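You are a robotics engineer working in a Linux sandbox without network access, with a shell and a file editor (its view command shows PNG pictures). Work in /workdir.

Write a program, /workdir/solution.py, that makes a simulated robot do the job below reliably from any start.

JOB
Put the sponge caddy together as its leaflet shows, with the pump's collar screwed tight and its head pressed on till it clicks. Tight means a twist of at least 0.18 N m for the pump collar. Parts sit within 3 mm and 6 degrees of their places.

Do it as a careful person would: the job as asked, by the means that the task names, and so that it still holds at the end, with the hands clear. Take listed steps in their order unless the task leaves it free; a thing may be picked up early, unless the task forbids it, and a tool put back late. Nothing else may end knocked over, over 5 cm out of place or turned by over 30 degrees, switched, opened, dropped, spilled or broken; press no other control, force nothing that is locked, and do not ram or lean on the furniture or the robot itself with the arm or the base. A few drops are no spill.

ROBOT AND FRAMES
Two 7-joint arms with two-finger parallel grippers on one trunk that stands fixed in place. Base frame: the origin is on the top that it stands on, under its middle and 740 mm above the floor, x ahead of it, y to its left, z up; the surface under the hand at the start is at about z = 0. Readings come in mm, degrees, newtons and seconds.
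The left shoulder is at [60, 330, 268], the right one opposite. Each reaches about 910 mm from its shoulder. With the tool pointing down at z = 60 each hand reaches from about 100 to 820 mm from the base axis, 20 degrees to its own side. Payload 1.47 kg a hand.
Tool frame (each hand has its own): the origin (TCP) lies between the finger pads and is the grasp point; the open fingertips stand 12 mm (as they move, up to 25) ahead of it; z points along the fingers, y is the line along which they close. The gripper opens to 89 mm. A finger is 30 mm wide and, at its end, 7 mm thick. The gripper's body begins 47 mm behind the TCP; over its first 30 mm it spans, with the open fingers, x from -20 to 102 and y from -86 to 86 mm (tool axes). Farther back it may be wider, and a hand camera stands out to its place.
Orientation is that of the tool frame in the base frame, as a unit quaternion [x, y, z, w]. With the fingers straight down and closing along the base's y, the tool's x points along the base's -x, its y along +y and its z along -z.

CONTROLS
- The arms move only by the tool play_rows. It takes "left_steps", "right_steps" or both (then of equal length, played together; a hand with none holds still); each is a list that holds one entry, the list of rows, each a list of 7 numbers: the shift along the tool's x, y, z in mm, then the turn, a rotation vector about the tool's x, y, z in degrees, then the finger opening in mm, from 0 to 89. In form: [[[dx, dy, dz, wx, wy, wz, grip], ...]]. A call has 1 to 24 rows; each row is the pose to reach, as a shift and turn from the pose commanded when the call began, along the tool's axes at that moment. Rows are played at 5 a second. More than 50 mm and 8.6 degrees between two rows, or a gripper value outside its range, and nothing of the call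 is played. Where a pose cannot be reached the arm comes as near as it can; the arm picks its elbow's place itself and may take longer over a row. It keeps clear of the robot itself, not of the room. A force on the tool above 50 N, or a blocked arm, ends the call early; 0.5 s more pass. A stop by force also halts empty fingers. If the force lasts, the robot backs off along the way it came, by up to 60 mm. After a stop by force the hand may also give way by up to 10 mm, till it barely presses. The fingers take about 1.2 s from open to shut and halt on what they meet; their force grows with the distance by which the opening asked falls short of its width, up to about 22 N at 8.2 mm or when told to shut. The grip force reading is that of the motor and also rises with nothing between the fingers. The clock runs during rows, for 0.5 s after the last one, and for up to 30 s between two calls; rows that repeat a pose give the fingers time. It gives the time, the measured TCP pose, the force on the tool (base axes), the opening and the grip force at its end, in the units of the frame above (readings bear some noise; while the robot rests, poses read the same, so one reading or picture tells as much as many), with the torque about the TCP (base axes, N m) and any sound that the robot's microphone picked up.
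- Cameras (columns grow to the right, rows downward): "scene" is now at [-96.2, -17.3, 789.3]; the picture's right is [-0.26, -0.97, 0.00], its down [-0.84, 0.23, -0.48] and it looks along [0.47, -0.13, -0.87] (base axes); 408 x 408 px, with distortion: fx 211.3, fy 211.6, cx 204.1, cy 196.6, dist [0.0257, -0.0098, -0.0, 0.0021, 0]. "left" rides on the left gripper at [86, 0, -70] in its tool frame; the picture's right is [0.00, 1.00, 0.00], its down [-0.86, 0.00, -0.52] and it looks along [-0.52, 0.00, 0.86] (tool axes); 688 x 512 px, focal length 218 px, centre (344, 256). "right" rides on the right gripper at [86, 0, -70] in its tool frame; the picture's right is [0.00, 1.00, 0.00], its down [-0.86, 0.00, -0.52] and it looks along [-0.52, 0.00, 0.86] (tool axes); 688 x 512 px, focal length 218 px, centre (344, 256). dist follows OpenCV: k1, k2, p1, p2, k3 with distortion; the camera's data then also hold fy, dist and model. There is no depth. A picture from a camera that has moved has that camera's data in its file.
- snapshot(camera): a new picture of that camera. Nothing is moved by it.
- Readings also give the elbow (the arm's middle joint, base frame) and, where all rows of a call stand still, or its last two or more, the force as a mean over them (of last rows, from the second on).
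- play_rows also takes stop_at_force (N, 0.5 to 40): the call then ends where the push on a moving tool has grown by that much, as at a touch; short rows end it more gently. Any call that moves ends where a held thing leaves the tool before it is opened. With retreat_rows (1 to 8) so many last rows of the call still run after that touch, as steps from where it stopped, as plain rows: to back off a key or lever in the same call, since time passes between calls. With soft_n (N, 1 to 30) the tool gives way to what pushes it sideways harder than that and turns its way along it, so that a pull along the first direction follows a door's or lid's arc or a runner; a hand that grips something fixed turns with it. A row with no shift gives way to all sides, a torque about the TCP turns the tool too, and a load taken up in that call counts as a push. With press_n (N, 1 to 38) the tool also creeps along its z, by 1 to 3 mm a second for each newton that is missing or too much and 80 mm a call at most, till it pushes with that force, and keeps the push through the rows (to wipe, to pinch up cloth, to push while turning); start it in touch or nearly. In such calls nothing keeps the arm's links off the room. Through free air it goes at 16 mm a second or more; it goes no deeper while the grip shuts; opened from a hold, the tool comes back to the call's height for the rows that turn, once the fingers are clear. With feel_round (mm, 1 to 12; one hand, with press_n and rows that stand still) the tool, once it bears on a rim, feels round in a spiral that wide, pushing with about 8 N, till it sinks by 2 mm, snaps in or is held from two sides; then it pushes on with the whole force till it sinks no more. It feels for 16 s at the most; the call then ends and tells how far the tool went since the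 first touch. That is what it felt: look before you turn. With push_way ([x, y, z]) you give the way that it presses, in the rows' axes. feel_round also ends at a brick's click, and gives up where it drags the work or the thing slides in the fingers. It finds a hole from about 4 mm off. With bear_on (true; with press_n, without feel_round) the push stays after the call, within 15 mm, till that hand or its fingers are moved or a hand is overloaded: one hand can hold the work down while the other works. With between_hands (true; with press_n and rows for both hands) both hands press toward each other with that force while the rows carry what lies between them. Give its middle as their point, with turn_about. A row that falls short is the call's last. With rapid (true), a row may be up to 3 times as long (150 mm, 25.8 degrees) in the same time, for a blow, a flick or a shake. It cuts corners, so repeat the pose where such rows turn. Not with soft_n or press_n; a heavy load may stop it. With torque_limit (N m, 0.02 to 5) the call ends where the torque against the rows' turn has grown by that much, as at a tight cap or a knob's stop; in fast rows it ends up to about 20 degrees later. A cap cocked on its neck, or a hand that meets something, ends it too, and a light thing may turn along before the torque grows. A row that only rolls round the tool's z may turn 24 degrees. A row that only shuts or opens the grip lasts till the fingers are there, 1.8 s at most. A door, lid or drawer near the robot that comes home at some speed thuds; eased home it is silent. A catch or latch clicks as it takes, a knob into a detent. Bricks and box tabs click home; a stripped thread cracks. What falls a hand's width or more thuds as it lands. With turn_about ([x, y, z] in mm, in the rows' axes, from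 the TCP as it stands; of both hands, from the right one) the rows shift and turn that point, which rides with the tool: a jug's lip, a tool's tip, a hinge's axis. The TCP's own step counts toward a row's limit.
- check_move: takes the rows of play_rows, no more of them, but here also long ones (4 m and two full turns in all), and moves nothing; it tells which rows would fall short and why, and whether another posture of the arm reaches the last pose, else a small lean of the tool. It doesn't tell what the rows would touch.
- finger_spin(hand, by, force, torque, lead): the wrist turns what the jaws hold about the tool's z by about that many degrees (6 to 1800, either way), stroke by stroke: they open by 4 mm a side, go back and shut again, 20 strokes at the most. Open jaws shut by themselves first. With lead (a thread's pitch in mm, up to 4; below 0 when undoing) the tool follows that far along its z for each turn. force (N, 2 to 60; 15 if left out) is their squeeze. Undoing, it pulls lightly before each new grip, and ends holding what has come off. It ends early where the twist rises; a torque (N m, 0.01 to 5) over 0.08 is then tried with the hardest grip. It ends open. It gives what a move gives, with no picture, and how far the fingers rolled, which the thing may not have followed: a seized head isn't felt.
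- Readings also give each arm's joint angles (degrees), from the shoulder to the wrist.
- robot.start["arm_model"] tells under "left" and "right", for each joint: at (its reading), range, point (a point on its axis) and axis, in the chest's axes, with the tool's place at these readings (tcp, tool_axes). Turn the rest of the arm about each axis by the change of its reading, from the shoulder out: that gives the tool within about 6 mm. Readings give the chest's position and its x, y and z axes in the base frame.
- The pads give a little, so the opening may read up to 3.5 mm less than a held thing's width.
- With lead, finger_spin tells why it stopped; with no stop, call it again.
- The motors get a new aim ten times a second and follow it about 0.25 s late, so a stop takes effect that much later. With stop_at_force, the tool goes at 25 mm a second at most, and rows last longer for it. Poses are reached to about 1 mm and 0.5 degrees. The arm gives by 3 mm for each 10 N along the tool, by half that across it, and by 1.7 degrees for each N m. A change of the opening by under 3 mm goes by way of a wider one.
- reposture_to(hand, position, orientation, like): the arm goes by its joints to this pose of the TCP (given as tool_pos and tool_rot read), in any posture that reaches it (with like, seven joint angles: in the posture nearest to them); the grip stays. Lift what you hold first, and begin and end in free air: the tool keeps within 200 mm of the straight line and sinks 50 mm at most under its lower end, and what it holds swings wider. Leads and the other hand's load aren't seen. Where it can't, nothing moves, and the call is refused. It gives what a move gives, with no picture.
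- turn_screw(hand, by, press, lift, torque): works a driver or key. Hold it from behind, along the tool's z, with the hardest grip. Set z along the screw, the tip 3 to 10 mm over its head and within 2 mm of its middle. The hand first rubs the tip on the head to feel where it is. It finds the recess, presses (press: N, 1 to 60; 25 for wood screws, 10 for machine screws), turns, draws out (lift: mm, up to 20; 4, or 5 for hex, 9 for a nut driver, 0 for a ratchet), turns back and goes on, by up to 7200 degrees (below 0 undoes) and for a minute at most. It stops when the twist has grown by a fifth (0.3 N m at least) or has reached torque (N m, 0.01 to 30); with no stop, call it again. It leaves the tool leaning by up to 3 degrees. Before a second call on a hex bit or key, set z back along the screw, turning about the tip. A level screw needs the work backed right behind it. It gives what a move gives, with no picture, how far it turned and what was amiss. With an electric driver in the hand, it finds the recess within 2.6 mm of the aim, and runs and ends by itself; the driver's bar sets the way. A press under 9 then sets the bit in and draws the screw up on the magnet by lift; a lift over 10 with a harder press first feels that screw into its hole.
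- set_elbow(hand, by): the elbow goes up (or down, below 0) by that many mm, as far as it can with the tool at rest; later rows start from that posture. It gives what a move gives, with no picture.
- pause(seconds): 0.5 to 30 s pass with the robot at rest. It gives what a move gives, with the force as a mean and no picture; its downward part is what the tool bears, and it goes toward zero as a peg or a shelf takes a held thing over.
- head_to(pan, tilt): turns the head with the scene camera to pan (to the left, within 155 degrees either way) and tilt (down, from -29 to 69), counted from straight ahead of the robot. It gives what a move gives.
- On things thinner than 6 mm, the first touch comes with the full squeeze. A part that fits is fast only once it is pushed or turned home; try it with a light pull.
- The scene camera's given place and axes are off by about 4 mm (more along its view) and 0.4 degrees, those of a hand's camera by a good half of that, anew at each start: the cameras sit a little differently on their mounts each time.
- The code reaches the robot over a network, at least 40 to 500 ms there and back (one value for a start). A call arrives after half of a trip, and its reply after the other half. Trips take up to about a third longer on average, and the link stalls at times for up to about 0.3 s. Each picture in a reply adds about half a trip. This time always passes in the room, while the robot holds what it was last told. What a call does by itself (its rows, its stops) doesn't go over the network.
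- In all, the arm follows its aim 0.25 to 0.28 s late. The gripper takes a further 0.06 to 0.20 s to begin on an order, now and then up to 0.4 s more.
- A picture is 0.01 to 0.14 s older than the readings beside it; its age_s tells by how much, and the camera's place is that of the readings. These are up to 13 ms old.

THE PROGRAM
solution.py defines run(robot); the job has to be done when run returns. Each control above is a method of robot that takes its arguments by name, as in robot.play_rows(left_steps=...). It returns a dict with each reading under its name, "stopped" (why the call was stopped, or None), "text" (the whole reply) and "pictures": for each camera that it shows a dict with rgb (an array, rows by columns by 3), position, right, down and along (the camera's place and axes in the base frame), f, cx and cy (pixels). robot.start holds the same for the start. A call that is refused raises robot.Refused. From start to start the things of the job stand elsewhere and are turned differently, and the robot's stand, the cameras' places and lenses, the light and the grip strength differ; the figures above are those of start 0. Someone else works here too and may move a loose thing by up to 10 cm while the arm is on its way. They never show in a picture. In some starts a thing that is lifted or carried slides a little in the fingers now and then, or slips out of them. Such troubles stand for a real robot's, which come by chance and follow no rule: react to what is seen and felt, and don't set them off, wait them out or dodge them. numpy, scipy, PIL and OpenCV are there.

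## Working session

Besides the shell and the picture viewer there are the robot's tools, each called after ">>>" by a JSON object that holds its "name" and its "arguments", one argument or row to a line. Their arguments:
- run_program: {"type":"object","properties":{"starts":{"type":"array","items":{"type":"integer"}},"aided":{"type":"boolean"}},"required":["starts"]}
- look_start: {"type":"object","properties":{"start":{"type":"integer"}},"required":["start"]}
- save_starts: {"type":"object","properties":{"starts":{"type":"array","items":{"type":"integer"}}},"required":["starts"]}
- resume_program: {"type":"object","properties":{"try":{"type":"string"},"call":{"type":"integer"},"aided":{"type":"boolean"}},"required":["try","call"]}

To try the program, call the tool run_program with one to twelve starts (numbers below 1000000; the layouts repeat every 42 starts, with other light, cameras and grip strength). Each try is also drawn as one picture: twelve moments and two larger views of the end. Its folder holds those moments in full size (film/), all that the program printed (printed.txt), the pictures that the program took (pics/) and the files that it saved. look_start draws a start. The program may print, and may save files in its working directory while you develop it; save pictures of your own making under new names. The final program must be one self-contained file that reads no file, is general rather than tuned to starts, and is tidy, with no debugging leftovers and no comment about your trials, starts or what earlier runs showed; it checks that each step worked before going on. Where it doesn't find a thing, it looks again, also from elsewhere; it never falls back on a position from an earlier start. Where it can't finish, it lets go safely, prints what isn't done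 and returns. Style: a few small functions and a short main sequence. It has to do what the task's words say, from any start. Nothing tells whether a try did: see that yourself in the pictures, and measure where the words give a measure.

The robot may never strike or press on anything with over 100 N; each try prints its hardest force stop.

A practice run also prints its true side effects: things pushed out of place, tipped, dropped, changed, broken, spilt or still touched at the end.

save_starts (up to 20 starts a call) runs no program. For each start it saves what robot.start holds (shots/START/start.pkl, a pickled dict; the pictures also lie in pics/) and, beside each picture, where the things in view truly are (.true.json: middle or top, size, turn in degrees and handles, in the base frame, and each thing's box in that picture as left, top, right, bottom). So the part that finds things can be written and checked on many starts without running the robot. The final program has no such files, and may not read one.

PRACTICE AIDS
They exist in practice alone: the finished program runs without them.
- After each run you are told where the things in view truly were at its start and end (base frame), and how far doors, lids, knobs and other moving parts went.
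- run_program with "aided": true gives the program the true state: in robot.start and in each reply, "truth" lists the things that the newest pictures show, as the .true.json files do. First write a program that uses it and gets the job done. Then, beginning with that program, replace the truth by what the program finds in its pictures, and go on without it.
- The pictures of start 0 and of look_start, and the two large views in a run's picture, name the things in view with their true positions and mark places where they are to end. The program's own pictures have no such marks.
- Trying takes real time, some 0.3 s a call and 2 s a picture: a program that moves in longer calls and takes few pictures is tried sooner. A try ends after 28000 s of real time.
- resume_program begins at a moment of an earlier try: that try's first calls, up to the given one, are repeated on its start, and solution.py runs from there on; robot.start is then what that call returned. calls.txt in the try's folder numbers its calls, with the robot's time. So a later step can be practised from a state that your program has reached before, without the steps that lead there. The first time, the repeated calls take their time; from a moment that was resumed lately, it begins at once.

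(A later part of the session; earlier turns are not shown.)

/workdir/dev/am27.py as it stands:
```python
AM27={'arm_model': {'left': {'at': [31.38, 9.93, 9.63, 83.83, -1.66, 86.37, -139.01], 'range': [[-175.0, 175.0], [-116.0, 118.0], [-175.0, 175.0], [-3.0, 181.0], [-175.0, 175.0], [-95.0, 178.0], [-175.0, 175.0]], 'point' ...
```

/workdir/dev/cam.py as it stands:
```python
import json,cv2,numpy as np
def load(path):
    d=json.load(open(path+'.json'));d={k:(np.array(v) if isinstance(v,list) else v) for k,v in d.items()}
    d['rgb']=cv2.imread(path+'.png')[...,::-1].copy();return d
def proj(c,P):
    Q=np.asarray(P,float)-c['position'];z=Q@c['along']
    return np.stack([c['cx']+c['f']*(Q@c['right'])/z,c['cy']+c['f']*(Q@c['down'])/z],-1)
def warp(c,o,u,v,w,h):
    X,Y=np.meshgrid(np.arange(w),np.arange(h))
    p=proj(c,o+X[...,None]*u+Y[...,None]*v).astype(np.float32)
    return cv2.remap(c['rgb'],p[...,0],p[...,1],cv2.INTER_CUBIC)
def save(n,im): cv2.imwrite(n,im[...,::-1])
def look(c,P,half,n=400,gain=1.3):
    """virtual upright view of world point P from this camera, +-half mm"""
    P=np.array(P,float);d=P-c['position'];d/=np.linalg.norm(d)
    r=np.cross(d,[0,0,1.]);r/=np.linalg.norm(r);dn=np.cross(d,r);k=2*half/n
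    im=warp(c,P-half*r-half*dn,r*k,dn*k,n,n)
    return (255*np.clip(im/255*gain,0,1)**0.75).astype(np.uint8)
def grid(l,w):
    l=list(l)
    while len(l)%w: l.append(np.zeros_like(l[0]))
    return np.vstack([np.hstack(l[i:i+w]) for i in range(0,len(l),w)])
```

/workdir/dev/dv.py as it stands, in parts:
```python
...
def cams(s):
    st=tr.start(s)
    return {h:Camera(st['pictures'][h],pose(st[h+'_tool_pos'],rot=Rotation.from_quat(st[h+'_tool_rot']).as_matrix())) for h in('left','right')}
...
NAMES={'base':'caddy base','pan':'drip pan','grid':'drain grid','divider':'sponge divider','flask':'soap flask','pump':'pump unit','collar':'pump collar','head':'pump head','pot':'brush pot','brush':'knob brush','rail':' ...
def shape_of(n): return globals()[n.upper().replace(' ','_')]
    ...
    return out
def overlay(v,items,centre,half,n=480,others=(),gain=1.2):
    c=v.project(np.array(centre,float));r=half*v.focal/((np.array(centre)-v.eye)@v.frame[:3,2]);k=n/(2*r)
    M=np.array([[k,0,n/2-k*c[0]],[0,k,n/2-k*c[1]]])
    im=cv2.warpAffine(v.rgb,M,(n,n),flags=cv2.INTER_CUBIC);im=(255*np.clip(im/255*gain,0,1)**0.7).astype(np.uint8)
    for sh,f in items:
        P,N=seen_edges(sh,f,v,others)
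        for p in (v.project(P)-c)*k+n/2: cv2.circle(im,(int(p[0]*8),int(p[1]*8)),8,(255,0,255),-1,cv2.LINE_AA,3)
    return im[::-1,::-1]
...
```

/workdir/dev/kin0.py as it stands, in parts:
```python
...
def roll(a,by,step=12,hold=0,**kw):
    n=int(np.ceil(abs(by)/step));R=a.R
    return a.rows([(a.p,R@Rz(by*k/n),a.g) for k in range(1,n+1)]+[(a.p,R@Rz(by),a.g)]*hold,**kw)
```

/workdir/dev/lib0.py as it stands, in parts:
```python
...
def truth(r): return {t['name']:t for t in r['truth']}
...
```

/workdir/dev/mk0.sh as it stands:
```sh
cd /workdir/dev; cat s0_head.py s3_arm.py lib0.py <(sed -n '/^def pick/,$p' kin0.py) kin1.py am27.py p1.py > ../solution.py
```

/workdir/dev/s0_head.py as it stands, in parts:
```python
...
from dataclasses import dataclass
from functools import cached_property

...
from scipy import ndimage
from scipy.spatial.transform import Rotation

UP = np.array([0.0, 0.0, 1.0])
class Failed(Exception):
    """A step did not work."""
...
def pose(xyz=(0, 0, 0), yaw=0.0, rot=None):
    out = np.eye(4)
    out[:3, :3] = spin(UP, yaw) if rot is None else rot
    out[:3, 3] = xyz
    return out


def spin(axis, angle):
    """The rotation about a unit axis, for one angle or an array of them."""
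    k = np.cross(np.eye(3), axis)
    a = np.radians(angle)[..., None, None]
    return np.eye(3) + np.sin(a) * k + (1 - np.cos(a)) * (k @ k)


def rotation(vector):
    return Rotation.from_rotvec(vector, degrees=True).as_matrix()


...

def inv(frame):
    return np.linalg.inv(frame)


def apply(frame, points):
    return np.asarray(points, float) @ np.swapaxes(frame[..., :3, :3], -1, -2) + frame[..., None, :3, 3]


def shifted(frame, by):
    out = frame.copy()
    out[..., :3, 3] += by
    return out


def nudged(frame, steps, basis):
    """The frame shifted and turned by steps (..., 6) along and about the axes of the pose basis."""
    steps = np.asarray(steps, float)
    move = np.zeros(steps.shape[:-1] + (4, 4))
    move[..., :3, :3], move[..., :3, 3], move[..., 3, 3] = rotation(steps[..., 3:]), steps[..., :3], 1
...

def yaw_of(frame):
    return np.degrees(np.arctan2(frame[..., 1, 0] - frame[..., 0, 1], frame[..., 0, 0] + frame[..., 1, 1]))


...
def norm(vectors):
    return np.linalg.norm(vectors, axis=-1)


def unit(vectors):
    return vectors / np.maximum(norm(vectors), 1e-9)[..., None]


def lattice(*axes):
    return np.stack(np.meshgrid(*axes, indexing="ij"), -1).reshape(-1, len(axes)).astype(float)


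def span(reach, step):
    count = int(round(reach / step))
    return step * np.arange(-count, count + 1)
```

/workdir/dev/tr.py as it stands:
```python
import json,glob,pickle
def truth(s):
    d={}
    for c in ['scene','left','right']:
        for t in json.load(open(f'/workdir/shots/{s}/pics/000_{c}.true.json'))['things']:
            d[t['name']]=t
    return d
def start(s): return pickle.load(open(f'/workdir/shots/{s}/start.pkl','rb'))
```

View /workdir/dev/a.png

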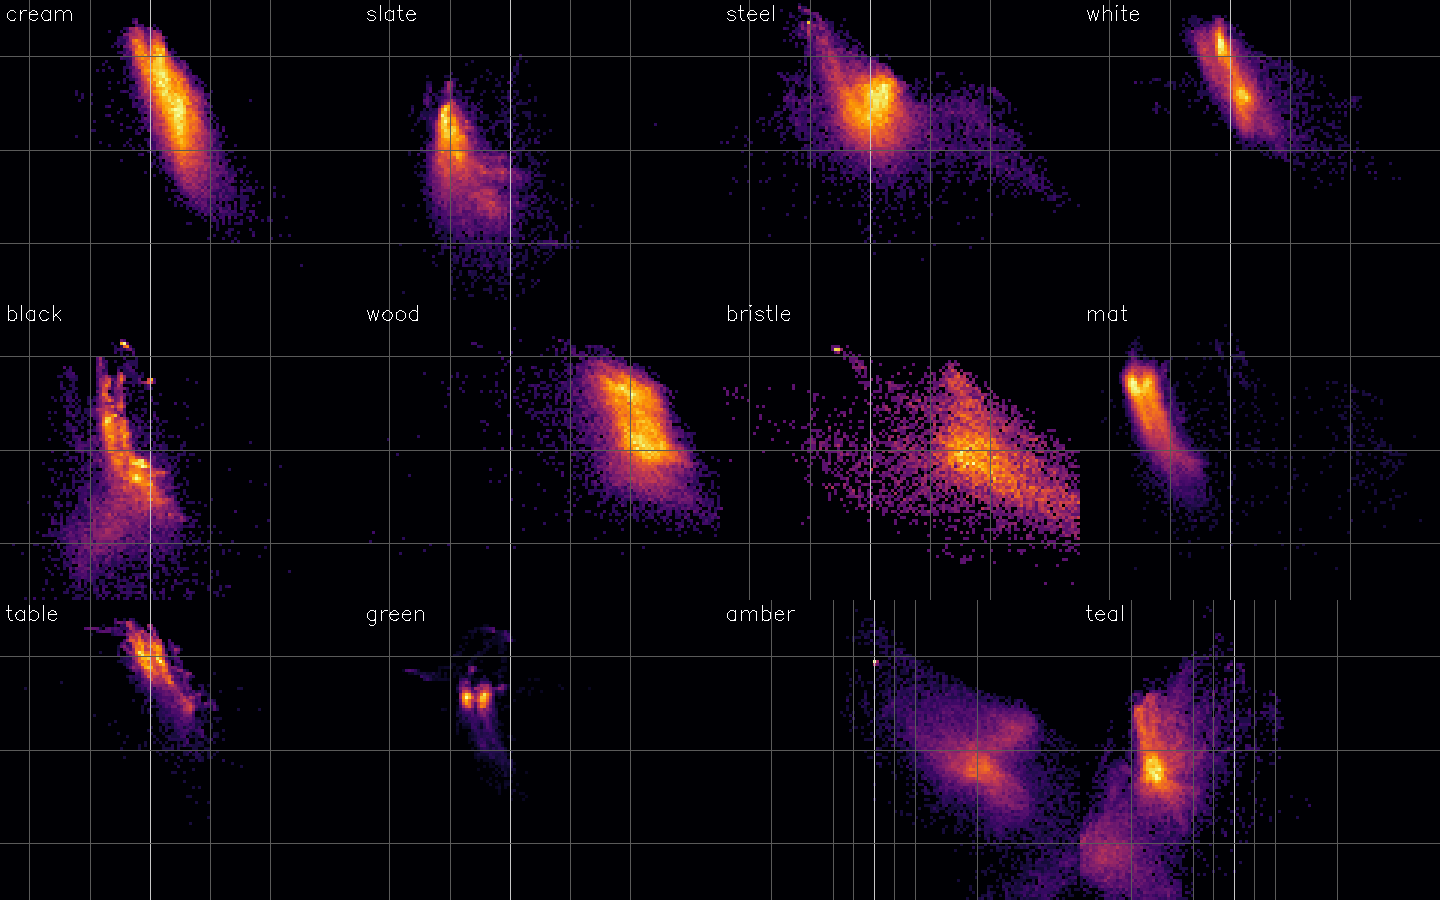

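```bash
cd /workdir/dev; cp s1_shapes.py old_s1.txt; cp s2_vision.py old_s2.txt
cat > s1_shapes.py <<'E'


# ---------------------------------------------------------------- shapes

@dataclass
class Box:
    x: tuple
    y: tuple
    z: tuple

    def corners(self):
        return lattice(self.x, self.y, self.z)

    def holds(self, points):
        low, high = np.transpose([self.x, self.y, self.z])
        return np.all((points > low) & (points < high), -1)

    def skin(self, step):
        limits = [self.x, self.y, self.z]
        points = lattice(*[np.linspace(low, high, int(np.ceil((high - low) / step)) + 1) for low, high in limits])
        return points[~self.holds(points)]

    def creases(self, step):
        limits = [self.x, self.y, self.z]
        for axis, way in enumerate(np.eye(3)):
            along = divide(*limits[axis], step)
            for corner in lattice(*[(0,) if k == axis else limits[k] for k in range(3)]):
                yield corner + along[:, None] * way, np.tile(way, (len(along), 1))

    def contours(self, eye, step):
        return ()


class Turned:
    """A turned body: an outline of (radius, height) pairs round the z axis of its frame."""

    def __init__(self, outline, frame=np.eye(4)):
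        self.outline, self.frame = np.array(outline, float), frame

    def corners(self):
        radius, heights = self.outline[:, 0].max(), self.outline[:, 1]
        return apply(self.frame, lattice((-radius, radius), (-radius, radius), (heights.min(), heights.max())))

    def holds(self, points):
        local = apply(inv(self.frame), points)
        radius, height = np.hypot(local[..., 0], local[..., 1]), local[..., 2]
        inside = np.zeros(radius.shape, bool)
        for (r0, z0), (r1, z1) in zip(self.outline, np.roll(self.outline, -1, 0)):
            if z0 != z1:
                inside ^= ((z0 > height) != (z1 > height)) & (radius < r0 + (height - z0) * (r1 - r0) / (z1 - z0))
        return inside

    def creases(self, step):
        ways = unit(np.roll(self.outline, -1, 0) - self.outline)
        for (radius, height), bend in zip(self.outline, np.sum(ways * np.roll(ways, 1, 0), 1)):
            if radius > 0 and bend < 0.8:
                a = divide(0, 2 * np.pi, min(step / radius, 0.4))
                ring = np.column_stack([radius * np.cos(a), radius * np.sin(a), np.full(len(a), height)])
                yield apply(self.frame, ring), unit(np.cross(UP, ring)) @ self.frame[:3, :3].T

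    def contours(self, eye, step):
        """Where the sight lines from the eye graze the outside."""
        eye = apply(inv(self.frame), eye)[0]
        for start, end in zip(self.outline, self.outline[1:]):
            way = unit(end - start)
            if way[1] > 0.1:
                radius, height = (start + divide(0, norm(end - start), step)[:, None] * way).T
                cos = (start[0] + way[0] / way[1] * (eye[2] - start[1])) / max(np.hypot(*eye[:2]), 1e-6)
                for side in (-1, 1) if abs(cos) < 0.97 else ():
                    a = np.arctan2(eye[1], eye[0]) + side * np.arccos(cos)
                    out = np.array([np.cos(a), np.sin(a), 0])
                    yield (apply(self.frame, radius[:, None] * out + height[:, None] * UP),
                           np.tile(self.frame[:3, :3] @ (way[0] * out + way[1] * UP), (len(radius), 1)))


def joined(pieces):
    pieces = list(pieces) or [(np.zeros((0, 3)), np.zeros((0, 3)))]
    return np.vstack([piece[0] for piece in pieces]), np.vstack([piece[1] for piece in pieces])


def rod(start, end, radius):
    way = np.subtract(end, start, dtype=float)
    return Turned([(0, 0), (radius, 0), (radius, norm(way)), (0, norm(way))], pose(start, rot=aligning(way, UP)))


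def tube(x, y, inner, outer, z):
    return Turned([(inner, z[0]), (outer, z[0]), (outer, z[1]), (inner, z[1])], pose((x, y, 0)))


class Shape:
    """A rigid thing made of solids. It looks the same after a turn by period about z (0: after any).

    Its first paint is the one seen at the point mark."""

    def __init__(self, paints, solids, period=360, mark=None):
        self.paints, self.solids, self.period = tuple(paints.split()), solids, period
        corners = np.vstack([solid.corners() for solid in solids])
        self.low, self.high = corners.min(0), corners.max(0)
        self.middle, self.size = (self.low + self.high) / 2, self.high - self.low
        self.mark = self.middle if mark is None else np.array(mark, float)
        self.step = np.clip(self.size.max() / 30, 2, 4)
        self.sketched = {}

    def holds(self, points):
        return np.any([solid.holds(points) for solid in self.solids], 0)

    @cached_property
    def cells(self):
        """Which cubic millimetres are filled, with an empty border."""
        cells = np.zeros(np.ceil(self.size).astype(int) + 2, bool)
        for solid in self.solids:
            corners = solid.corners() - self.low + 1
            block = tuple(slice(int(a), int(np.ceil(b))) for a, b in zip(corners.min(0), corners.max(0)))
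            cells[block] |= solid.holds(np.moveaxis(np.mgrid[block], 0, -1) + self.low - 0.499)
        return cells

    @cached_property
    def core(self):
        return ndimage.minimum_filter(self.cells, 3)

    @cached_property
    def filling(self):
        return np.argwhere(self.cells) + self.low - 0.5

    @cached_property
    def skin(self):
        return thinned(np.argwhere(self.cells & ~self.core) + self.low - 0.5, 1.4)

    @cached_property
    def hull(self):
        """A few points that stand for the whole thing when it is checked against obstacles."""
        return thinned(np.vstack([self.creases[0], self.skin]), np.clip(self.size.max() / 12, 6, 12))

    @cached_property
    def creases(self):
        """Points on the sharp edges and the edges' directions there."""
        points, ways = joined(crease for solid in self.solids for crease in solid.creases(self.step))
        first = np.where(np.abs(ways[:, 2:]) > 0.9, (1.0, 0, 0), unit(np.cross(ways, UP)))
        second = np.cross(ways, first)
        around = np.radians(np.arange(15, 360, 30))
        filled = sum(self.holds(points + 0.3 * (np.cos(a) * first + np.sin(a) * second)) * 1 for a in around)
        sharp = (filled > 0) & (filled < 12) & (filled != 6)
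        return points[sharp], ways[sharp]

    @cached_property
    def rests(self):
        """The poses in which the thing can lie on a table, the more upright ones first."""
        points = np.vstack([self.creases[0], self.skin])
        faces = ConvexHull(points).equations
        faces = faces[np.argsort(-(faces @ np.append(self.filling.mean(0), 1)))]
        heights = -(faces @ np.append(self.filling.mean(0), 1))
        ups = [UP]
        for up, height in zip(-faces[:, :3], heights):
            twins = up @ spin(UP, np.arange(0, 360, self.period or 5))
            if height <= heights[faces[:, :3] @ -up > 0.97].min() and np.max(twins @ np.transpose(ups)) < 0.9:
                ups.append(up)
        return [pose((0, 0, -min(points @ up)), rot=aligning(UP, up)) for up in sorted(ups, key=lambda up: -up[2])]

    def edges(self, eye):
        """The edge points that can be seen from the eye (in the shape's frame), and their directions."""
        points, ways = joined([self.creases, *(line for solid in self.solids for line in solid.contours(eye, self.step))])
        seen = ~self.hides(points, eye)
        return points[seen], ways[seen]

    def hides(self, points, eye):
        """Whether the shape lies between each point and the eye."""
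        ways = unit(eye - points) + 1e-9
        cuts = np.sort([(self.low - points) / ways, (self.high - points) / ways], 0)
        near, far = np.maximum(cuts[0].max(1), 0.5), np.minimum(cuts[1].min(1), norm(eye - points))
        hidden = near < far
        if hidden.any():
            along = np.linspace(near[hidden], far[hidden], int((far - near).max()) + 2).T
            samples = points[hidden, None] + along[..., None] * ways[hidden, None]
            index = tuple(np.moveaxis((samples - self.low + 1).astype(int), -1, 0))
            deep = self.core[index].any(1)
            unsure = self.cells[index] & ~deep[:, None]
            unsure[unsure] = self.holds(samples[unsure])
            hidden[hidden] = deep | unsure.any(1)
        return hidden

    def sketch(self, direction):
        """How it looks from one of DIRECTIONS: points on edges, a step along them, inside and just outside."""
        if direction not in self.sketched:
            eye = self.middle + 300 * DIRECTIONS[direction]
            points, ways = self.edges(eye)
            aside = 4 * unit(np.cross(ways, eye - points))
            beside = np.vstack([points + aside, points - aside])
            outside = beside[~self.hides(2 * beside - eye, eye)]
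            self.sketched[direction] = np.vstack([some(points, EDGES), some(points + ways, EDGES),
                                                  some(self.filling, PATCHES), some(outside, PATCHES)], dtype="f4")
        return self.sketched[direction]


EDGES, PATCHES = 64, 28
DIRECTIONS = unit(Box((-1, 1), (-1, 1), (-1, 1)).skin(0.4))

BASE = Shape("cream", [
    Box((-114, 114), (-50.5, 50.5), (0, 5)),
    *[Box(x, (-50.5, 50.5), (5, 54)) for x in ((-49, -43.2), (43.2, 49))],
    *[Box(x, (-50.5, 36), (5, 21.5)) for x in ((-43.2, -39.4), (39.4, 43.2))],
    *[Box(x, y, (low, 54)) for x in ((-43.2, 19.3), (24.7, 43.2)) for y, low in (((36, 50.5), 5), ((-50.5, -36), 21.5))],
    Box((19.3, 24.7), (41.3, 50.5), (5, 54)), Box((19.3, 24.7), (-50.5, -41.3), (21.5, 54)),
    Box((19.3, 24.7), (36, 41.3), (5, 25)), Box((19.3, 24.7), (-41.3, -36), (21.5, 25)),
    *[Turned([(0, 5), (31.2, 5), (31.2, 34.5), (27, 34.5), (27, 8), (0, 8)], pose((x, 0, 0))) for x in (-81.5, 81.5)],
    *[tube(x, 40.6, 4.7, 8.3, (5, 36)) for x in (-98, 98)]])
PAN = Shape("slate", [
    Box((-38.3, 38.3), (-28.7, 56.5), (0, 2.5)), Box((-35.5, 35.5), (53.8, 56.5), (2.5, 13.5)),
    *[Box(x, (-28.7, 56.5), (2.5, 13.5)) for x in ((-38.3, -35.5), (35.5, 38.3))],
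    Box((-44, 44), (-32.6, -28.7), (0, 21)), Box((-7, 7), (-56.5, -32.6), (0, 19.5))], mark=(0, 12, 8))
GRID = Shape("steel slate", [Box((-42, 42), (-35, 35), (0, 3)), Box((-5, 5), (-11, 11), (3, 32.5))], 180, (0, 0, 3))
DIVIDER = Shape("teal", [Box((-2, 2), (-40, 40), (0, 50))], 180)
FLASK = Shape("amber", [Turned([(0, 0), (26, 0), (26, 86), (22, 92), (13.5, 97), (13.5, 112), (10, 112), (10, 90),
                                (0, 90)])], 0)
PUMP = Shape("white", [Turned([(0, 0), (2.5, 0), (2.5, 59), (4, 59), (8, 63), (8, 90), (13, 90), (13, 92), (8, 92),
                               (8, 110), (3.5, 110), (3.5, 132), (0, 132)])], 0, (0, 0, 90))
COLLAR = Shape("black", [Turned([(14, 0), (17, 0), (17, 19), (8.5, 19), (8.5, 16), (14, 16)])], 0)
HEAD = Shape("black", [Turned([(3.5, 0), (11, 0), (11, 14), (13.2, 14), (13.2, 20.3), (0, 21), (0, 12), (3.5, 12)]),
                       rod((12, 0, 17), (40.5, 0, 17), 3.5)], mark=(0, 0, 12))
POT = Shape("teal", [Turned([(0, 0), (26, 0), (26, 48), (23, 48), (23, 3), (0, 3)])], 0)
BRUSH = Shape("wood bristle", [Turned([(0, 0), (19.5, 0), (19.5, 25), (20.5, 25), (20.5, 37), (11, 45), (10, 50),
                                       (12, 56), (15.5, 61), (15.5, 73), (13, 77.5), (7, 79.6), (0, 80)])], 0)
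RAIL = Shape("teal steel", [*[rod((x, 0, 0), (x, 0, 120), 4) for x in (-98, 98)],
                            *[rod((x * 98, 0, 120), (x * 83, 0, 135), 4) for x in (-1, 1)],
                            rod((-83, 0, 135), (83, 0, 135), 4), rod((-30, 0, 135), (30, 0, 135), 7)], 180, (0, 0, 135))
RAIL_BLOCK = Shape("wood", [Box((-120, 120), (-30, 30), (0, 34))], 180)
DIVIDER_BLOCK = Shape("wood", [Box((-24, 24), (-30, 30), (0, 22))], 180)
PUMP_STAND = Shape("wood", [Turned([(0, 0), (30, 0), (30, 8), (19.5, 10), (19.5, 100), (9, 100), (9, 8), (0, 8)])], 0)


def fingertip(opening):
    """How far the fingertips stand ahead of the grasp point."""
    return np.sqrt(55 ** 2 - (opening / 2 - 8.5) ** 2) - 29.7


def hand_boxes(opening):
    """The fingers, and the rest of the hand, as boxes in the tool frame."""
    half, tip = opening / 2, fingertip(opening)

    def pair(x, y, z):
        return [Box(x, y, z), Box(x, (-y[1], -y[0]), z)]

    return (pair((-15, 15), (half, half + 7), (tip - 39, tip))
            + pair((-10, 10), (half + 7, half + 13), (tip - 40, tip - 9)),
            pair((-16, 16), (half + 2, half + 24), (tip - 58, tip - 39))
            + pair((-16, 16), (max(half - 12, 0), half + 42), (-90, tip - 56))
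            + [Box((-22, 22), (-45, 45), (-77, -47)), Box((-40, 40), (-55, 55), (-130, -62))])


CAMERA_BOX = Box((40, 116), (-23, 23), (-115, -55))
E
python - <<'E'
s=open('s0_head.py').read()
s=s.replace("from functools import cached_property","from functools import cache, cached_property").replace("from scipy.spatial.transform","from scipy.spatial import ConvexHull\nfrom scipy.spatial.transform")
s=s.replace('''def inv(frame):''','''def aligning(goal, way):
    """The least rotation that turns one direction into the goal."""
    return Rotation.align_vectors([goal], [way])[0].as_matrix()


def inv(frame):''')
s=s.replace('''    return Rotation.from_rotvec(vector, degrees=True).as_matrix()''','''    vector = np.asarray(vector, float)
    return Rotation.from_rotvec(vector.reshape(-1, 3), degrees=True).as_matrix().reshape(vector.shape + (3,))''')
s=s.replace('''    out = np.eye(4)
    out[:3, :3] = spin(UP, yaw) if rot is None else rot
    out[:3, 3] = xyz
    return out''','''    """One pose, or many if the arguments are arrays."""
    rot = spin(UP, yaw) if rot is None else rot
    out = np.zeros(np.broadcast_shapes(np.shape(xyz)[:-1], np.shape(rot)[:-2]) + (4, 4))
    out[..., :3, :3], out[..., :3, 3], out[..., 3, 3] = rot, xyz, 1
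    return out''')
a=s.index('def shifted');b=s.index('def yaw_of')
s=s[:a]+'''def shifted(frame, by):
    return pose(by) @ frame


def nudged(frame, steps, basis):
    """The frame shifted and turned by steps (..., 6) along and about the axes of the pose basis."""
    return basis @ pose(steps[..., :3], rot=rotation(steps[..., 3:])) @ inv(basis) @ frame


'''+s[b:]
s+='''

def divide(low, high, step):
    count = max(1, int(round((high - low) / step)))
    return low + (np.arange(count) + 0.5) * (high - low) / count


def thinned(points, step):
    """The first point in each cube of this size."""
    return points[np.unique(np.floor(points / step) @ (1e8, 1e4, 1), return_index=True)[1]]


def some(points, count):
    """So many of the points, evenly picked."""
    return points[((np.arange(count) + 0.5) * len(points) / count).astype(int)]
'''
open('s0_head.py','w').write(s)
E
cat > s2_vision.py <<'E'


# ---------------------------------------------------------------- pictures

PAINTS = {  # warmth, greenness and brightness against the table top, each as (middle, spread)
    "cream": ((0.0, 0.06), (0.01, 0.03), (-0.2, 0.7)), "white": ((-0.03, 0.06), (0.0, 0.03), (0.0, 0.45)),
    "mat": ((-0.35, 0.06), (-0.01, 0.025), (-0.5, 0.5)), "slate": ((-0.33, 0.08), (-0.02, 0.03), (-1.3, 0.4)),
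    "black": ((-0.3, 0.14), (-0.02, 0.04), (-1.7, 0.45)), "steel": ((-0.1, 0.08), (-0.01, 0.03), (-0.5, 0.5)),
    "wood": ((0.32, 0.08), (0.03, 0.03), (-0.7, 0.6)), "bristle": ((0.25, 0.12), (0.11, 0.05), (-1.2, 0.5)),
    "amber": ((0.95, 0.25), (0.0, 0.09), (-1.1, 0.6)), "teal": ((-1.0, 0.3), (0.43, 0.14), (-1.2, 0.9))}


def shades(rgb):
    red, green, blue = np.moveaxis(np.log(rgb + np.float32(6)), -1, 0)
    return np.stack([red - blue, green - (red + blue) / 2, (red + green + blue) / 3], -1)


def blurred(image, sigma):
    return cv2.GaussianBlur(image, (0, 0), sigma) if sigma else image


def stated_pose(picture):
    return pose(picture["position"], rot=tidy(np.column_stack([picture["right"], picture["down"], picture["along"]])))


class Camera:
    """A hand camera: its stated place on the tool, the measured error of that place, and its colour cast."""

    def __init__(self, picture, tool):
        self.mount = inv(tool) @ stated_pose(picture)
        self.error = np.zeros(6)
        seen = shades(picture["rgb"][:420:4, ::4]).reshape(-1, 3)
        self.table_shade = np.median(seen[seen[:, 2] > np.percentile(seen[:, 2], 60)], 0)


class View:
    """One picture of a hand camera."""

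    def __init__(self, picture, camera, opening):
        self.camera, self.stated, self.opening = camera, stated_pose(picture), opening
        self.focal, self.centre = float(picture["f"]), np.float32([picture["cx"], picture["cy"]]) - 0.5
        self.tool = self.stated @ inv(camera.mount)
        self.rgb = np.asarray(picture["rgb"], np.uint8)
        self.size = self.rgb.shape[1::-1]
        self.kept = {}

    @property
    def frame(self):
        return self.stated @ pose(self.camera.error[:3], rot=rotation(self.camera.error[3:]))

    @property
    def eye(self):
        return self.frame[:3, 3]

    def pixels(self, local):
        return local[..., :2] * (self.focal / np.maximum(local[..., 2:], 1)) + self.centre

    def project(self, points):
        return self.pixels(apply(inv(self.frame), points))

    def spots(self, local):
        """The flat index of the pixel that shows each point (camera frame); outside ones fall on the border."""
        pixels = (self.pixels(local) + 0.5).astype(np.int32)
        return pixels[..., 1].clip(0, self.size[1] - 1) * self.size[0] + pixels[..., 0].clip(0, self.size[0] - 1)

    def shows(self, points, cover):
        local = apply(inv(self.frame), points)
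        return (local[..., 2] > 10) & (local[..., 2] < cover.take(self.spots(local)))

    def read(self, image, pixels):
        flat = pixels.reshape(len(pixels), -1, 2).astype(np.float32)
        out = cv2.remap(image, flat, None, cv2.INTER_CUBIC, borderMode=cv2.BORDER_REPLICATE)
        return out.reshape(pixels.shape[:-1] + image.shape[2:])

    @cached_property
    def smooth(self):
        return blurred(self.rgb.astype(np.float32), 0.6)

    @cached_property
    def own_cover(self):
        """How far the camera can see in each pixel before it meets its own hand or the picture's border."""
        depth = np.pad(np.full(np.subtract(self.size, 6)[::-1], 9999, np.float32), 3)
        for box in sum(hand_boxes(self.opening), [])[::-1]:
            local = apply(inv(self.frame) @ self.tool, box.skin(10))
            outline = cv2.convexHull(self.pixels(local[local[:, 2] > 5]).astype(np.int32))
            depth = np.minimum(depth, cv2.fillConvexPoly(np.full_like(depth, 9999), outline, local[:, 2].mean()))
        return cv2.erode(depth, np.ones((3, 3)))

    def cover(self, things):
        """The same with these things in the way as well."""
        depth = np.full(self.size[::-1], 9999, np.float32)
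        for thing in things:
            local = apply((inv(self.frame) @ thing.pose).astype("f4"), thing.shape.skin.astype("f4"))
            local = local[local[:, 2] > 10]
            np.minimum.at(depth.reshape(-1), self.spots(local), local[:, 2] + np.float32(5))
        return np.minimum(cv2.erode(depth, np.ones((3, 3))), self.own_cover)

    def likeness(self, paints):
        """How well each pixel's colour fits one of the paints, from 0 to 1."""
        if paints not in self.kept:
            shade = shades(self.smooth) - self.camera.table_shade
            shade[..., 0] += 0.16 * shade[..., 2]  # shadows are warmer
            misfit = np.min([np.square((shade - model[0]) / model[1]).sum(-1)
                             for model in (np.float32(PAINTS[paint]).T for paint in paints)], 0)
            self.kept[paints] = 1 / (1 + np.square(misfit / 4))
        return self.kept[paints]

    def grain(self, blur):
        """The edge at each pixel as a complex number: its clearness, at twice its direction's angle."""
        if blur not in self.kept:
            image = np.log(self.smooth + 15)
            across, down = (cv2.Sobel(image, cv2.CV_32F, *order) / 8 for order in ((1, 0), (0, 1)))
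            edge = np.square(down - 1j * across).sum(-1)
            edge /= np.abs(edge) + 0.004
            self.kept[blur] = (1 + blur / 4) * (blurred(edge.real.copy(), blur) + 1j * blurred(edge.imag.copy(), blur))
        return self.kept[blur]


def rate(shape, frames, looks, slack=0.0):
    """How well the looks, each a view with its cover, bear out the shape at each pose, from 0 to 1.

    Edges count if they are within about slack mm. Also gives how many views' worth of the shape were seen."""
    total, worth = np.zeros(len(frames)), np.zeros(len(frames))
    for view, cover in looks:
        placed = (inv(view.frame) @ frames).astype("f4")
        middles = apply(placed, shape.middle)[:, 0]
        inside = np.flatnonzero(np.all(np.abs(view.pixels(middles) - view.centre) < view.centre + 40, 1))
        for chosen in np.array_split(inside, len(inside) // 2000 + 1) if len(inside) else ():
            toward = -(middles[chosen, None] @ placed[chosen, :3, :3])[:, 0]
            directions, which = np.unique(np.argmax(toward @ DIRECTIONS.T, 1), return_inverse=True)
            local = apply(placed[chosen], np.array([shape.sketch(direction) for direction in directions])[which])
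            blur = min(round(slack * view.focal / np.median(norm(middles[inside]))), 4)
            score, share = rate_sketches(view, cover, local, shape.paints, blur)
            total[chosen] += share * score
            worth[chosen] += share
    return total / (worth + 0.1 * np.sqrt(len(looks))), worth


def rate_sketches(view, cover, local, paints, blur):
    spots = view.spots(local)
    seen = (local[..., 2] > 10) & (local[..., 2] < cover.take(spots))

    def mean(values, part):
        return np.sum(values * seen[:, part], 1) / (seen[:, part].sum(1) + 1)

    edges, inside, outside = slice(0, EDGES), slice(-2 * PATCHES, -PATCHES), slice(-PATCHES, None)
    along = (view.pixels(local[:, EDGES:2 * EDGES]) - view.pixels(local[:, edges])).view(np.complex64)[..., 0]
    agreement = (view.grain(blur).take(spots[:, edges]) * along.conj() / (along + 1e-6)).real
    likeness = view.likeness(paints).take(spots[:, inside.start:])
    colour = mean(likeness[:, :PATCHES], inside) - 0.5 * mean(likeness[:, PATCHES:], outside)
    return 0.65 * mean(agreement, edges) + 0.35 * colour, seen[:, edges].mean(1)


def improve(shape, frames, looks, spread, axes=np.eye(3)):
    """The best pose near any of these, and its rating. Spread: how far to try along and about the axes."""
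    chance = np.random.default_rng(0)
    for scale in (1, 0.7, 0.5, 0.3, 0.2, 0.1):
        steps = chance.normal(size=(len(frames), max(30, 300 // len(frames)), 6)) * spread * scale
        steps[:, 0] = 0
        basis = pose(apply(frames, shape.middle), rot=axes)
        tried = nudged(frames[:, None], steps, basis)
        scores = rate(shape, tried.reshape(-1, 4, 4), looks, 0.5 * scale * max(spread[:3]))[0].reshape(len(frames), -1)
        best = np.argsort(-scores.max(1))[:max(1, len(frames) * 2 // 3)]
        frames = tried[best, scores[best].argmax(1)]
    scores = rate(shape, frames, looks)[0]
    return frames[scores.argmax()], scores.max()


def likely_spots(shape, height, looks, area):
    """The points at this height over the area where the views show the shape's first paint among edges."""
    radius = np.clip(np.sort(shape.size)[1] / 2, 10, 35)
    points = lattice(*area, [height])
    total, worth = 0, 0.5
    for view, cover in looks:
        blur = radius * view.focal / max(view.eye[2] - height, 100)
        image = blurred(view.likeness(shape.paints[:1]), blur / 3) * np.sqrt(blurred(np.abs(view.grain(0)), blur))
        seen = view.shows(points, cover)
        total, worth = total + seen * image.take(view.spots(apply(inv(view.frame), points))), worth + seen
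    merit = (total / worth).reshape(len(area[0]), -1)
    peaks = np.flatnonzero(merit == ndimage.maximum_filter(merit, int(radius / 2.5)))
    peaks = peaks[np.argsort(-merit.take(peaks))[:12]]
    around = span(0.6 * radius, 4 + radius / 20)
    return (points[peaks, None] + lattice(around, around, [0])).reshape(-1, 3)


def guesses(shape, rest, looks, area):
    """The most promising poses in which the shape lies on the table like this."""
    mark = apply(rest, shape.mark)[0]
    period = shape.period if abs(rest[2, 2]) > 0.99 else 360
    yaws = np.arange(0, period or 1, np.clip(1000 / shape.size.max(), 6, 15))
    frames = (pose(likely_spots(shape, mark[2], looks, area)[:, None], yaws) @ shifted(rest, -mark)).reshape(-1, 4, 4)
    for views, keep in ((1 / 3, 1500), (1, 200)):
        frames = frames[np.argsort(-rate(shape, frames, looks[::int(1 / views)] if len(looks) > 8 else looks, 2.5)[0])[:keep]]
    return frames[::1][:24]


def edge_offsets(view, points, normals, reach):
    """How far along its normal (pixels) the best picture edge lies from each point, and how clear it is."""
    steps = span(reach + 1, 0.25)
    line = view.project(points)[:, None] + steps[:, None] * normals[:, None]
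    aside = 0.8 * normals[:, None, ::-1] * (1, -1)
    colours = sum(view.read(view.smooth, line + k * aside) for k in (-1, 0, 1)) / 3
    slope = norm(colours[:, 4:] - colours[:, :-4])
    clear = np.tanh(slope / (0.12 * (colours.mean((1, 2))[:, None] + 25)))
    steps = steps[3:-3]
    peak = (slope[:, 1:-1] >= slope[:, :-2]) & (slope[:, 1:-1] > slope[:, 2:])
    merit = peak * clear[:, 1:-1] * np.exp(-0.5 * (steps / (0.7 * reach)) ** 2)
    best, rows = merit.argmax(1), np.arange(len(points))
    before, at, after = (slope[rows, best + k] for k in range(3))
    fraction = np.clip(0.5 * (before - after) / np.minimum(before - 2 * at + after, -1e-6), -0.5, 0.5)
    return steps[best] + 0.25 * fraction, (merit[rows, best] > 0) * clear[rows, best + 1]


def pixel_slopes(view, points, normals, basis):
    """How many pixels each point moves along its normal per step along and about the axes of basis."""
    local = apply(inv(view.frame), points)
    slope = np.column_stack([normals, -np.sum(normals * local[:, :2], 1) / local[:, 2]]) * view.focal / local[:, 2:]
    slope = slope @ view.frame[:3, :3].T @ basis[:3, :3]
    return np.hstack([slope, np.radians(np.cross(apply(inv(basis), points), slope))])


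MAT = np.array([355.0, 610.0])


def find_mat(views):
    """The pose of the work mat's middle, its x axis pointing away from the robot."""
    best = pose((400, 0, 0))
    for reach, step, turns in ((700, 8, span(88, 4)), (420, 2.5, span(3, 0.4))):
        floor, found = lattice(span(reach, step), span(reach, step), [0]), []
        for frame in best @ pose(yaw=turns):
            points, evidence = apply(frame, floor), 0
            for view in views:
                mat, table = (view.likeness((paint,)).take(view.spots(apply(inv(view.frame), points)))
                              for paint in ("mat", "cream"))
                evidence = evidence + view.shows(points, view.own_cover) * (mat - 0.5 * table - 0.1)
            sums = cv2.blur(evidence.reshape(len(span(reach, step)), -1), tuple(np.int32(MAT[::-1] / step) | 1),
                            borderType=cv2.BORDER_CONSTANT)
            found.append((sums.max(), frame @ pose(floor[sums.argmax()])))
        score, best = max(found, key=lambda entry: entry[0])
    if score < 0.1:
        raise Failed("the work mat was not found")
    return best
E
python - <<'E'
s=open('/workdir/dev/s0_head.py').read()
s=s.replace('''def aligning(''','''def tidy(matrix):
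    """The rotation nearest to a matrix with rounded entries."""
    return Rotation.from_matrix(matrix).as_matrix()


def aligning(''')
s=s.replace("return np.asarray(points, float) @ np.swapaxes","return np.asarray(points) @ np.swapaxes")
open('/workdir/dev/s0_head.py','w').write(s)
s=open('/workdir/dev/dv.py').read()
a=s.index('def overlay');
s=s[:a]+'''class T_:
    def __init__(s,shape,pose): s.shape,s.pose=shape,pose
def edges_of(sh,f,v,others=()):
    P,W=sh.edges(apply(inv(f),v.eye)[0]);P,W=apply(f,P),W@f[:3,:3].T;ok=v.shows(P,v.cover([T_(*o) for o in others]));return P[ok],W[ok]
def overlay(v,items,centre,half,n=480,others=(),gain=1.2):
    c=v.project(np.array(centre,float))[0];r=half*v.focal/((np.array(centre)-v.eye)@v.frame[:3,2]);k=n/(2*r)
    M=np.array([[k,0,n/2-k*c[0]],[0,k,n/2-k*c[1]]])
    im=cv2.warpAffine(v.rgb,M,(n,n),flags=cv2.INTER_CUBIC);im=(255*np.clip(im/255*gain,0,1)**0.7).astype(np.uint8)
    for sh,f in items:
        P,N=edges_of(sh,f,v,others)
        for p in (v.project(P)-c)*k+n/2: cv2.circle(im,(int(p[0]*8),int(p[1]*8)),8,(255,0,255),-1,cv2.LINE_AA,3)
    return im[::-1,::-1].copy()
def room(s):
    t=tr.truth(s%42);s%=42
    if s==37: return pose((262,-5,0),45)
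    tray={0:(205,250),3:(205,200),5:(205,100),27:(305,250),35:(255,250)}.get(s) or t['scrap tray']['centre'][:2]
    return pose((tray[0]+85,tray[1]-395,0))
'''
open('/workdir/dev/dv.py','w').write(s)
E
cat > t6.py <<'E'
from dv import *
for n in NAMES:
    t=time.time();sh=shape_of(n);print(n,len(sh.skin),len(sh.hull),[(r[2,:3].round(2).tolist(),round(r[2,3],1)) for r in sh.rests],round(time.time()-t,1))
for s in range(46):
    st=tr.start(s);cm=cams(s);V=[View(st['pictures'][h],cm[h],89) for h in cm];t=time.time()
    m=find_mat(V);print(s,(m-room(s))[:2,3].round(0),yaw_of(m).round(1),end=' | ')
print(time.time()-t)
E
python t6.py
```

```text
base 58460 572 [([0.0, 0.0, 1.0], np.float64(-0.0)), ([0.41, 0.4, 0.82], np.float64(66.0)), ([-0.41, 0.4, 0.82], np.float64(66.0)), ([0.62, -0.61, 0.49], np.float64(100.1)), ([-0.62, -0.61, 0.49], np.float64(100.1)), ([0.39, 0.86, 0.31], np.float64(87.6)), ([-0.39, 0.86, 0.31], np.float64(87.6)), ([0.87, 0.39, 0.31], np.float64(117.6)), ([-0.87, 0.39, 0.31], np.float64(117.6)), ([-0.0, -1.0, 0.0], np.float64(50.5)), ([0.0, 1.0, 0.0], np.float64(50.5)), ([0.95, -0.15, -0.27], np.float64(116.9)), ([-0.68, -0.68, -0.29], np.float64(112.0)), ([0.68, -0.68, -0.29], np.float64(112.0)), ([0.26, 0.89, -0.37], np.float64(77.2)), ([-0.26, 0.89, -0.37], np.float64(77.2)), ([-0.75, -0.1, -0.65], np.float64(107.2)), ([0.26, -0.64, -0.72], np.float64(83.5)), ([-0.26, -0.64, -0.72], np.float64(83.5)), ([0.0, 0.0, -1.0], np.float64(54.0))] 0.2
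pan 11398 194 [([0.0, 0.0, 1.0], np.float64(-0.0)), ([-0.46, 0.45, 0.76], np.float64(34.2)), ([0.46, 0.45, 0.76], np.float64(34.2)), ([-0.48, -0.49, 0.73], np.float64(45.1)), ([0.48, -0.49, 0.73], np.float64(45.1)), ([-1.0, -0.07, 0.0], np.float64(42.0)), ([1.0, -0.07, 0.0], np.float64(42.0)), ([-0.54, 0.84, 0.0], np.float64(51.3)), ([0.54, 0.84, 0.0], np.float64(51.3)), ([0.0, 1.0, 0.0], np.float64(56.5)), ([-0.0, -1.0, 0.0], np.float64(56.5)), ([-0.68, -0.51, -0.52], np.float64(61.3)), ([0.68, -0.51, -0.52], np.float64(61.3)), ([0.46, 0.45, -0.76], np.float64(50.2)), ([-0.46, 0.45, -0.76], np.float64(50.2)), ([-0.0, -0.09, -1.0], np.float64(18.4))] 0.0
grid 6924 175 [([0.0, 0.0, 1.0], np.float64(-0.0)), ([-0.59, -0.59, 0.55], np.float64(44.6)), ([-0.59, 0.59, 0.55], np.float64(44.6)), ([-0.0, -1.0, 0.0], np.float64(35.0)), ([1.0, 0.0, 0.0], np.float64(42.0)), ([-0.59, 0.59, -0.55], np.float64(46.3)), ([-0.59, -0.59, -0.55], np.float64(46.3)), ([-0.0, -0.78, -0.63], np.float64(29.0)), ([0.62, 0.0, -0.78], np.float64(28.5)), ([0.0, 0.0, -1.0], np.float64(32.5))] 0.0
divider 4544 208 [([0.0, 0.0, 1.0], np.float64(-0.0)), ([0.68, 0.51, 0.52], np.float64(21.2)), ([-0.68, 0.51, 0.52], np.float64(21.2)), ([-1.0, 0.0, 0.0], np.float64(2.0)), ([0.0, 1.0, 0.0], np.float64(40.0)), ([0.68, 0.51, -0.52], np.float64(47.2)), ([-0.68, 0.51, -0.52], np.float64(47.2)), ([0.0, 0.0, -1.0], np.float64(50.0))] 0.0
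flask 13584 265 [([0.0, 0.0, 1.0], np.float64(-0.0)), ([-1.0, 0.0, -0.01], np.float64(25.9)), ([0.0, 0.0, -1.0], np.float64(112.0))] 0.1
pump 2728 60 [([0.0, 0.0, 1.0], np.float64(-0.0)), ([0.0, 0.99, 0.11], np.float64(2.4)), ([0.0, 0.0, -1.0], np.float64(132.0))] 0.0
collar 2720 96 [([0.0, 0.0, 1.0], np.float64(-0.0)), ([0.32, -0.95, -0.0], np.float64(17.0)), ([0.0, 0.0, -1.0], np.float64(19.0))] 0.0
head 1852 96 [([0.0, 0.0, 1.0], np.float64(-0.0)), ([-0.39, -0.72, 0.58], np.float64(8.9)), ([-0.39, 0.72, 0.58], np.float64(8.9)), ([-0.25, 0.96, 0.16], np.float64(10.9)), ([-0.25, -0.96, 0.16], np.float64(10.9)), ([-1.0, 0.0, 0.0], np.float64(40.5)), ([-0.25, 0.89, -0.37], np.float64(19.8)), ([-0.25, -0.89, -0.37], np.float64(19.8)), ([0.0, 0.0, -1.0], np.float64(20.5))] 0.0
pot 10696 436 [([0.0, 0.0, 1.0], np.float64(-0.0)), ([-0.48, -0.88, 0.0], np.float64(26.0)), ([0.0, 0.0, -1.0], np.float64(48.0))] 0.0
brush 6772 261 [([0.0, 0.0, 1.0], np.float64(-0.0)), ([-0.79, -0.61, 0.0], np.float64(20.5)), ([0.89, 0.0, -0.45], np.float64(46.3)), ([0.33, 0.03, -0.94], np.float64(77.5))] 0.1
rail 7376 148 [([0.0, 0.0, 1.0], np.float64(-0.0)), ([0.0, 1.0, 0.02], np.float64(3.9)), ([-0.71, -0.71, 0.0], np.float64(73.2)), ([0.71, -0.71, 0.0], np.float64(73.2)), ([-1.0, 0.0, 0.0], np.float64(101.9)), ([0.86, -0.36, -0.36], np.float64(131.1)), ([-0.86, -0.36, -0.36], np.float64(131.1)), ([-0.5, -0.71, -0.5], np.float64(112.9)), ([0.5, -0.71, -0.5], np.float64(112.9)), ([0.0, 0.71, -0.71], np.float64(102.3)), ([-0.71, 0.0, -0.71], np.float64(158.1)), ([0.36, 0.36, -0.86], np.float64(149.8)), ([0.36, -0.36, -0.86], np.float64(149.8)), ([0.0, 0.0, -1.0], np.float64(141.9))] 0.1
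rail block 24552 302 [([0.0, 0.0, 1.0], np.float64(-0.0)), ([-0.41, 0.41, 0.82], np.float64(60.4)), ([-0.41, -0.41, 0.82], np.float64(60.4)), ([0.4, 0.83, 0.38], np.float64(72.6)), ([0.4, -0.83, 0.38], np.float64(72.6)), ([0.83, -0.4, 0.38], np.float64(111.1)), ([0.83, 0.4, 0.38], np.float64(111.1)), ([0.0, 1.0, 0.0], np.float64(30.0)), ([1.0, 0.0, 0.0], np.float64(120.0)), ([-0.59, 0.59, -0.55], np.float64(106.0)), ([-0.59, -0.59, -0.55], np.float64(106.0)), ([0.0, 0.0, -1.0], np.float64(34.0))] 0.1
divider block 5120 268 [([0.0, 0.0, 1.0], np.float64(-0.0)), ([-0.58, 0.58, 0.58], np.float64(30.6)), ([0.58, 0.58, 0.58], np.float64(30.6)), ([1.0, 0.0, 0.0], np.float64(24.0)), ([-0.0, -1.0, 0.0], np.float64(30.0)), ([0.58, 0.58, -0.58], np.float64(43.3)), ([-0.58, 0.58, -0.58], np.float64(43.3)), ([0.0, 0.0, -1.0], np.float64(22.0))] 0.0
pump stand 14256 452 [([0.0, 0.0, 1.0], np.float64(-0.0)), ([-0.99, 0.0, -0.11], np.float64(30.7)), ([0.0, 0.0, -1.0], np.float64(100.0))] 0.1
0 [0. 1.] 0.0 | 1 [2. 3.] 0.4 | 2 [2. 1.] -0.4 | 3 [ 4. 48.] 0.0 | 4 [4. 0.] -0.4 | 5 [-2.  1.] -0.4 | 6 [2. 3.] -0.4 | 7 [2. 0.] 0.0 | 8 [ 1. -1.] -0.4 | 9 [ 2. -1.] 0.4 | 10 [-0.  0.] 0.0 | 11 [0. 2.] 0.0 | 12 [-1.  1.] -0.4 | 13 [ 2. -0.] -0.4 | 14 [-1. -0.] -0.4 | 15 [-0. -2.] -0.4 | 16 [2. 0.] 0.0 | 17 [-0. -2.] 0.0 | 18 [-4.  4.] 0.0 | 19 [-2.  0.] 0.0 | 20 [ 5. -0.] -0.4 | 21 [-1.  1.] -0.4 | 22 [-1.  0.] 0.0 | 23 [ 2. -3.] 0.4 | 24 [ 2. -2.] 0.0 | 25 [ 4. -5.] -0.4 | 26 [ 4. -2.] 0.0 | 27 [-0.  1.] -0.4 | 28 [2. 1.] -0.4 | 29 [ 8. -1.] 0.4 | 30 [-1. -3.] -0.4 | 31 [-2. -0.] 0.4 | 32 [-0. -2.] -0.4 | 33 [-1. -2.] 0.0 | 34 [2. 1.] 0.4 | 35 [2. 1.] 0.0 | 36 [2. 0.] 0.0 | 37 [6. 7.] 44.8 | 38 [2. 0.] 0.0 | 39 [-0.  3.] 0.4 | 40 [3. 0.] 0.0 | 41 [-4.  3.] -1.2 | 42 [0. 1.] 0.0 | 43 [-1.  0.] -0.4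 | 44 [-1.  0.] 0.4 | 45 [ 0. 48.] 0.0 | 0.8676235675811768
```

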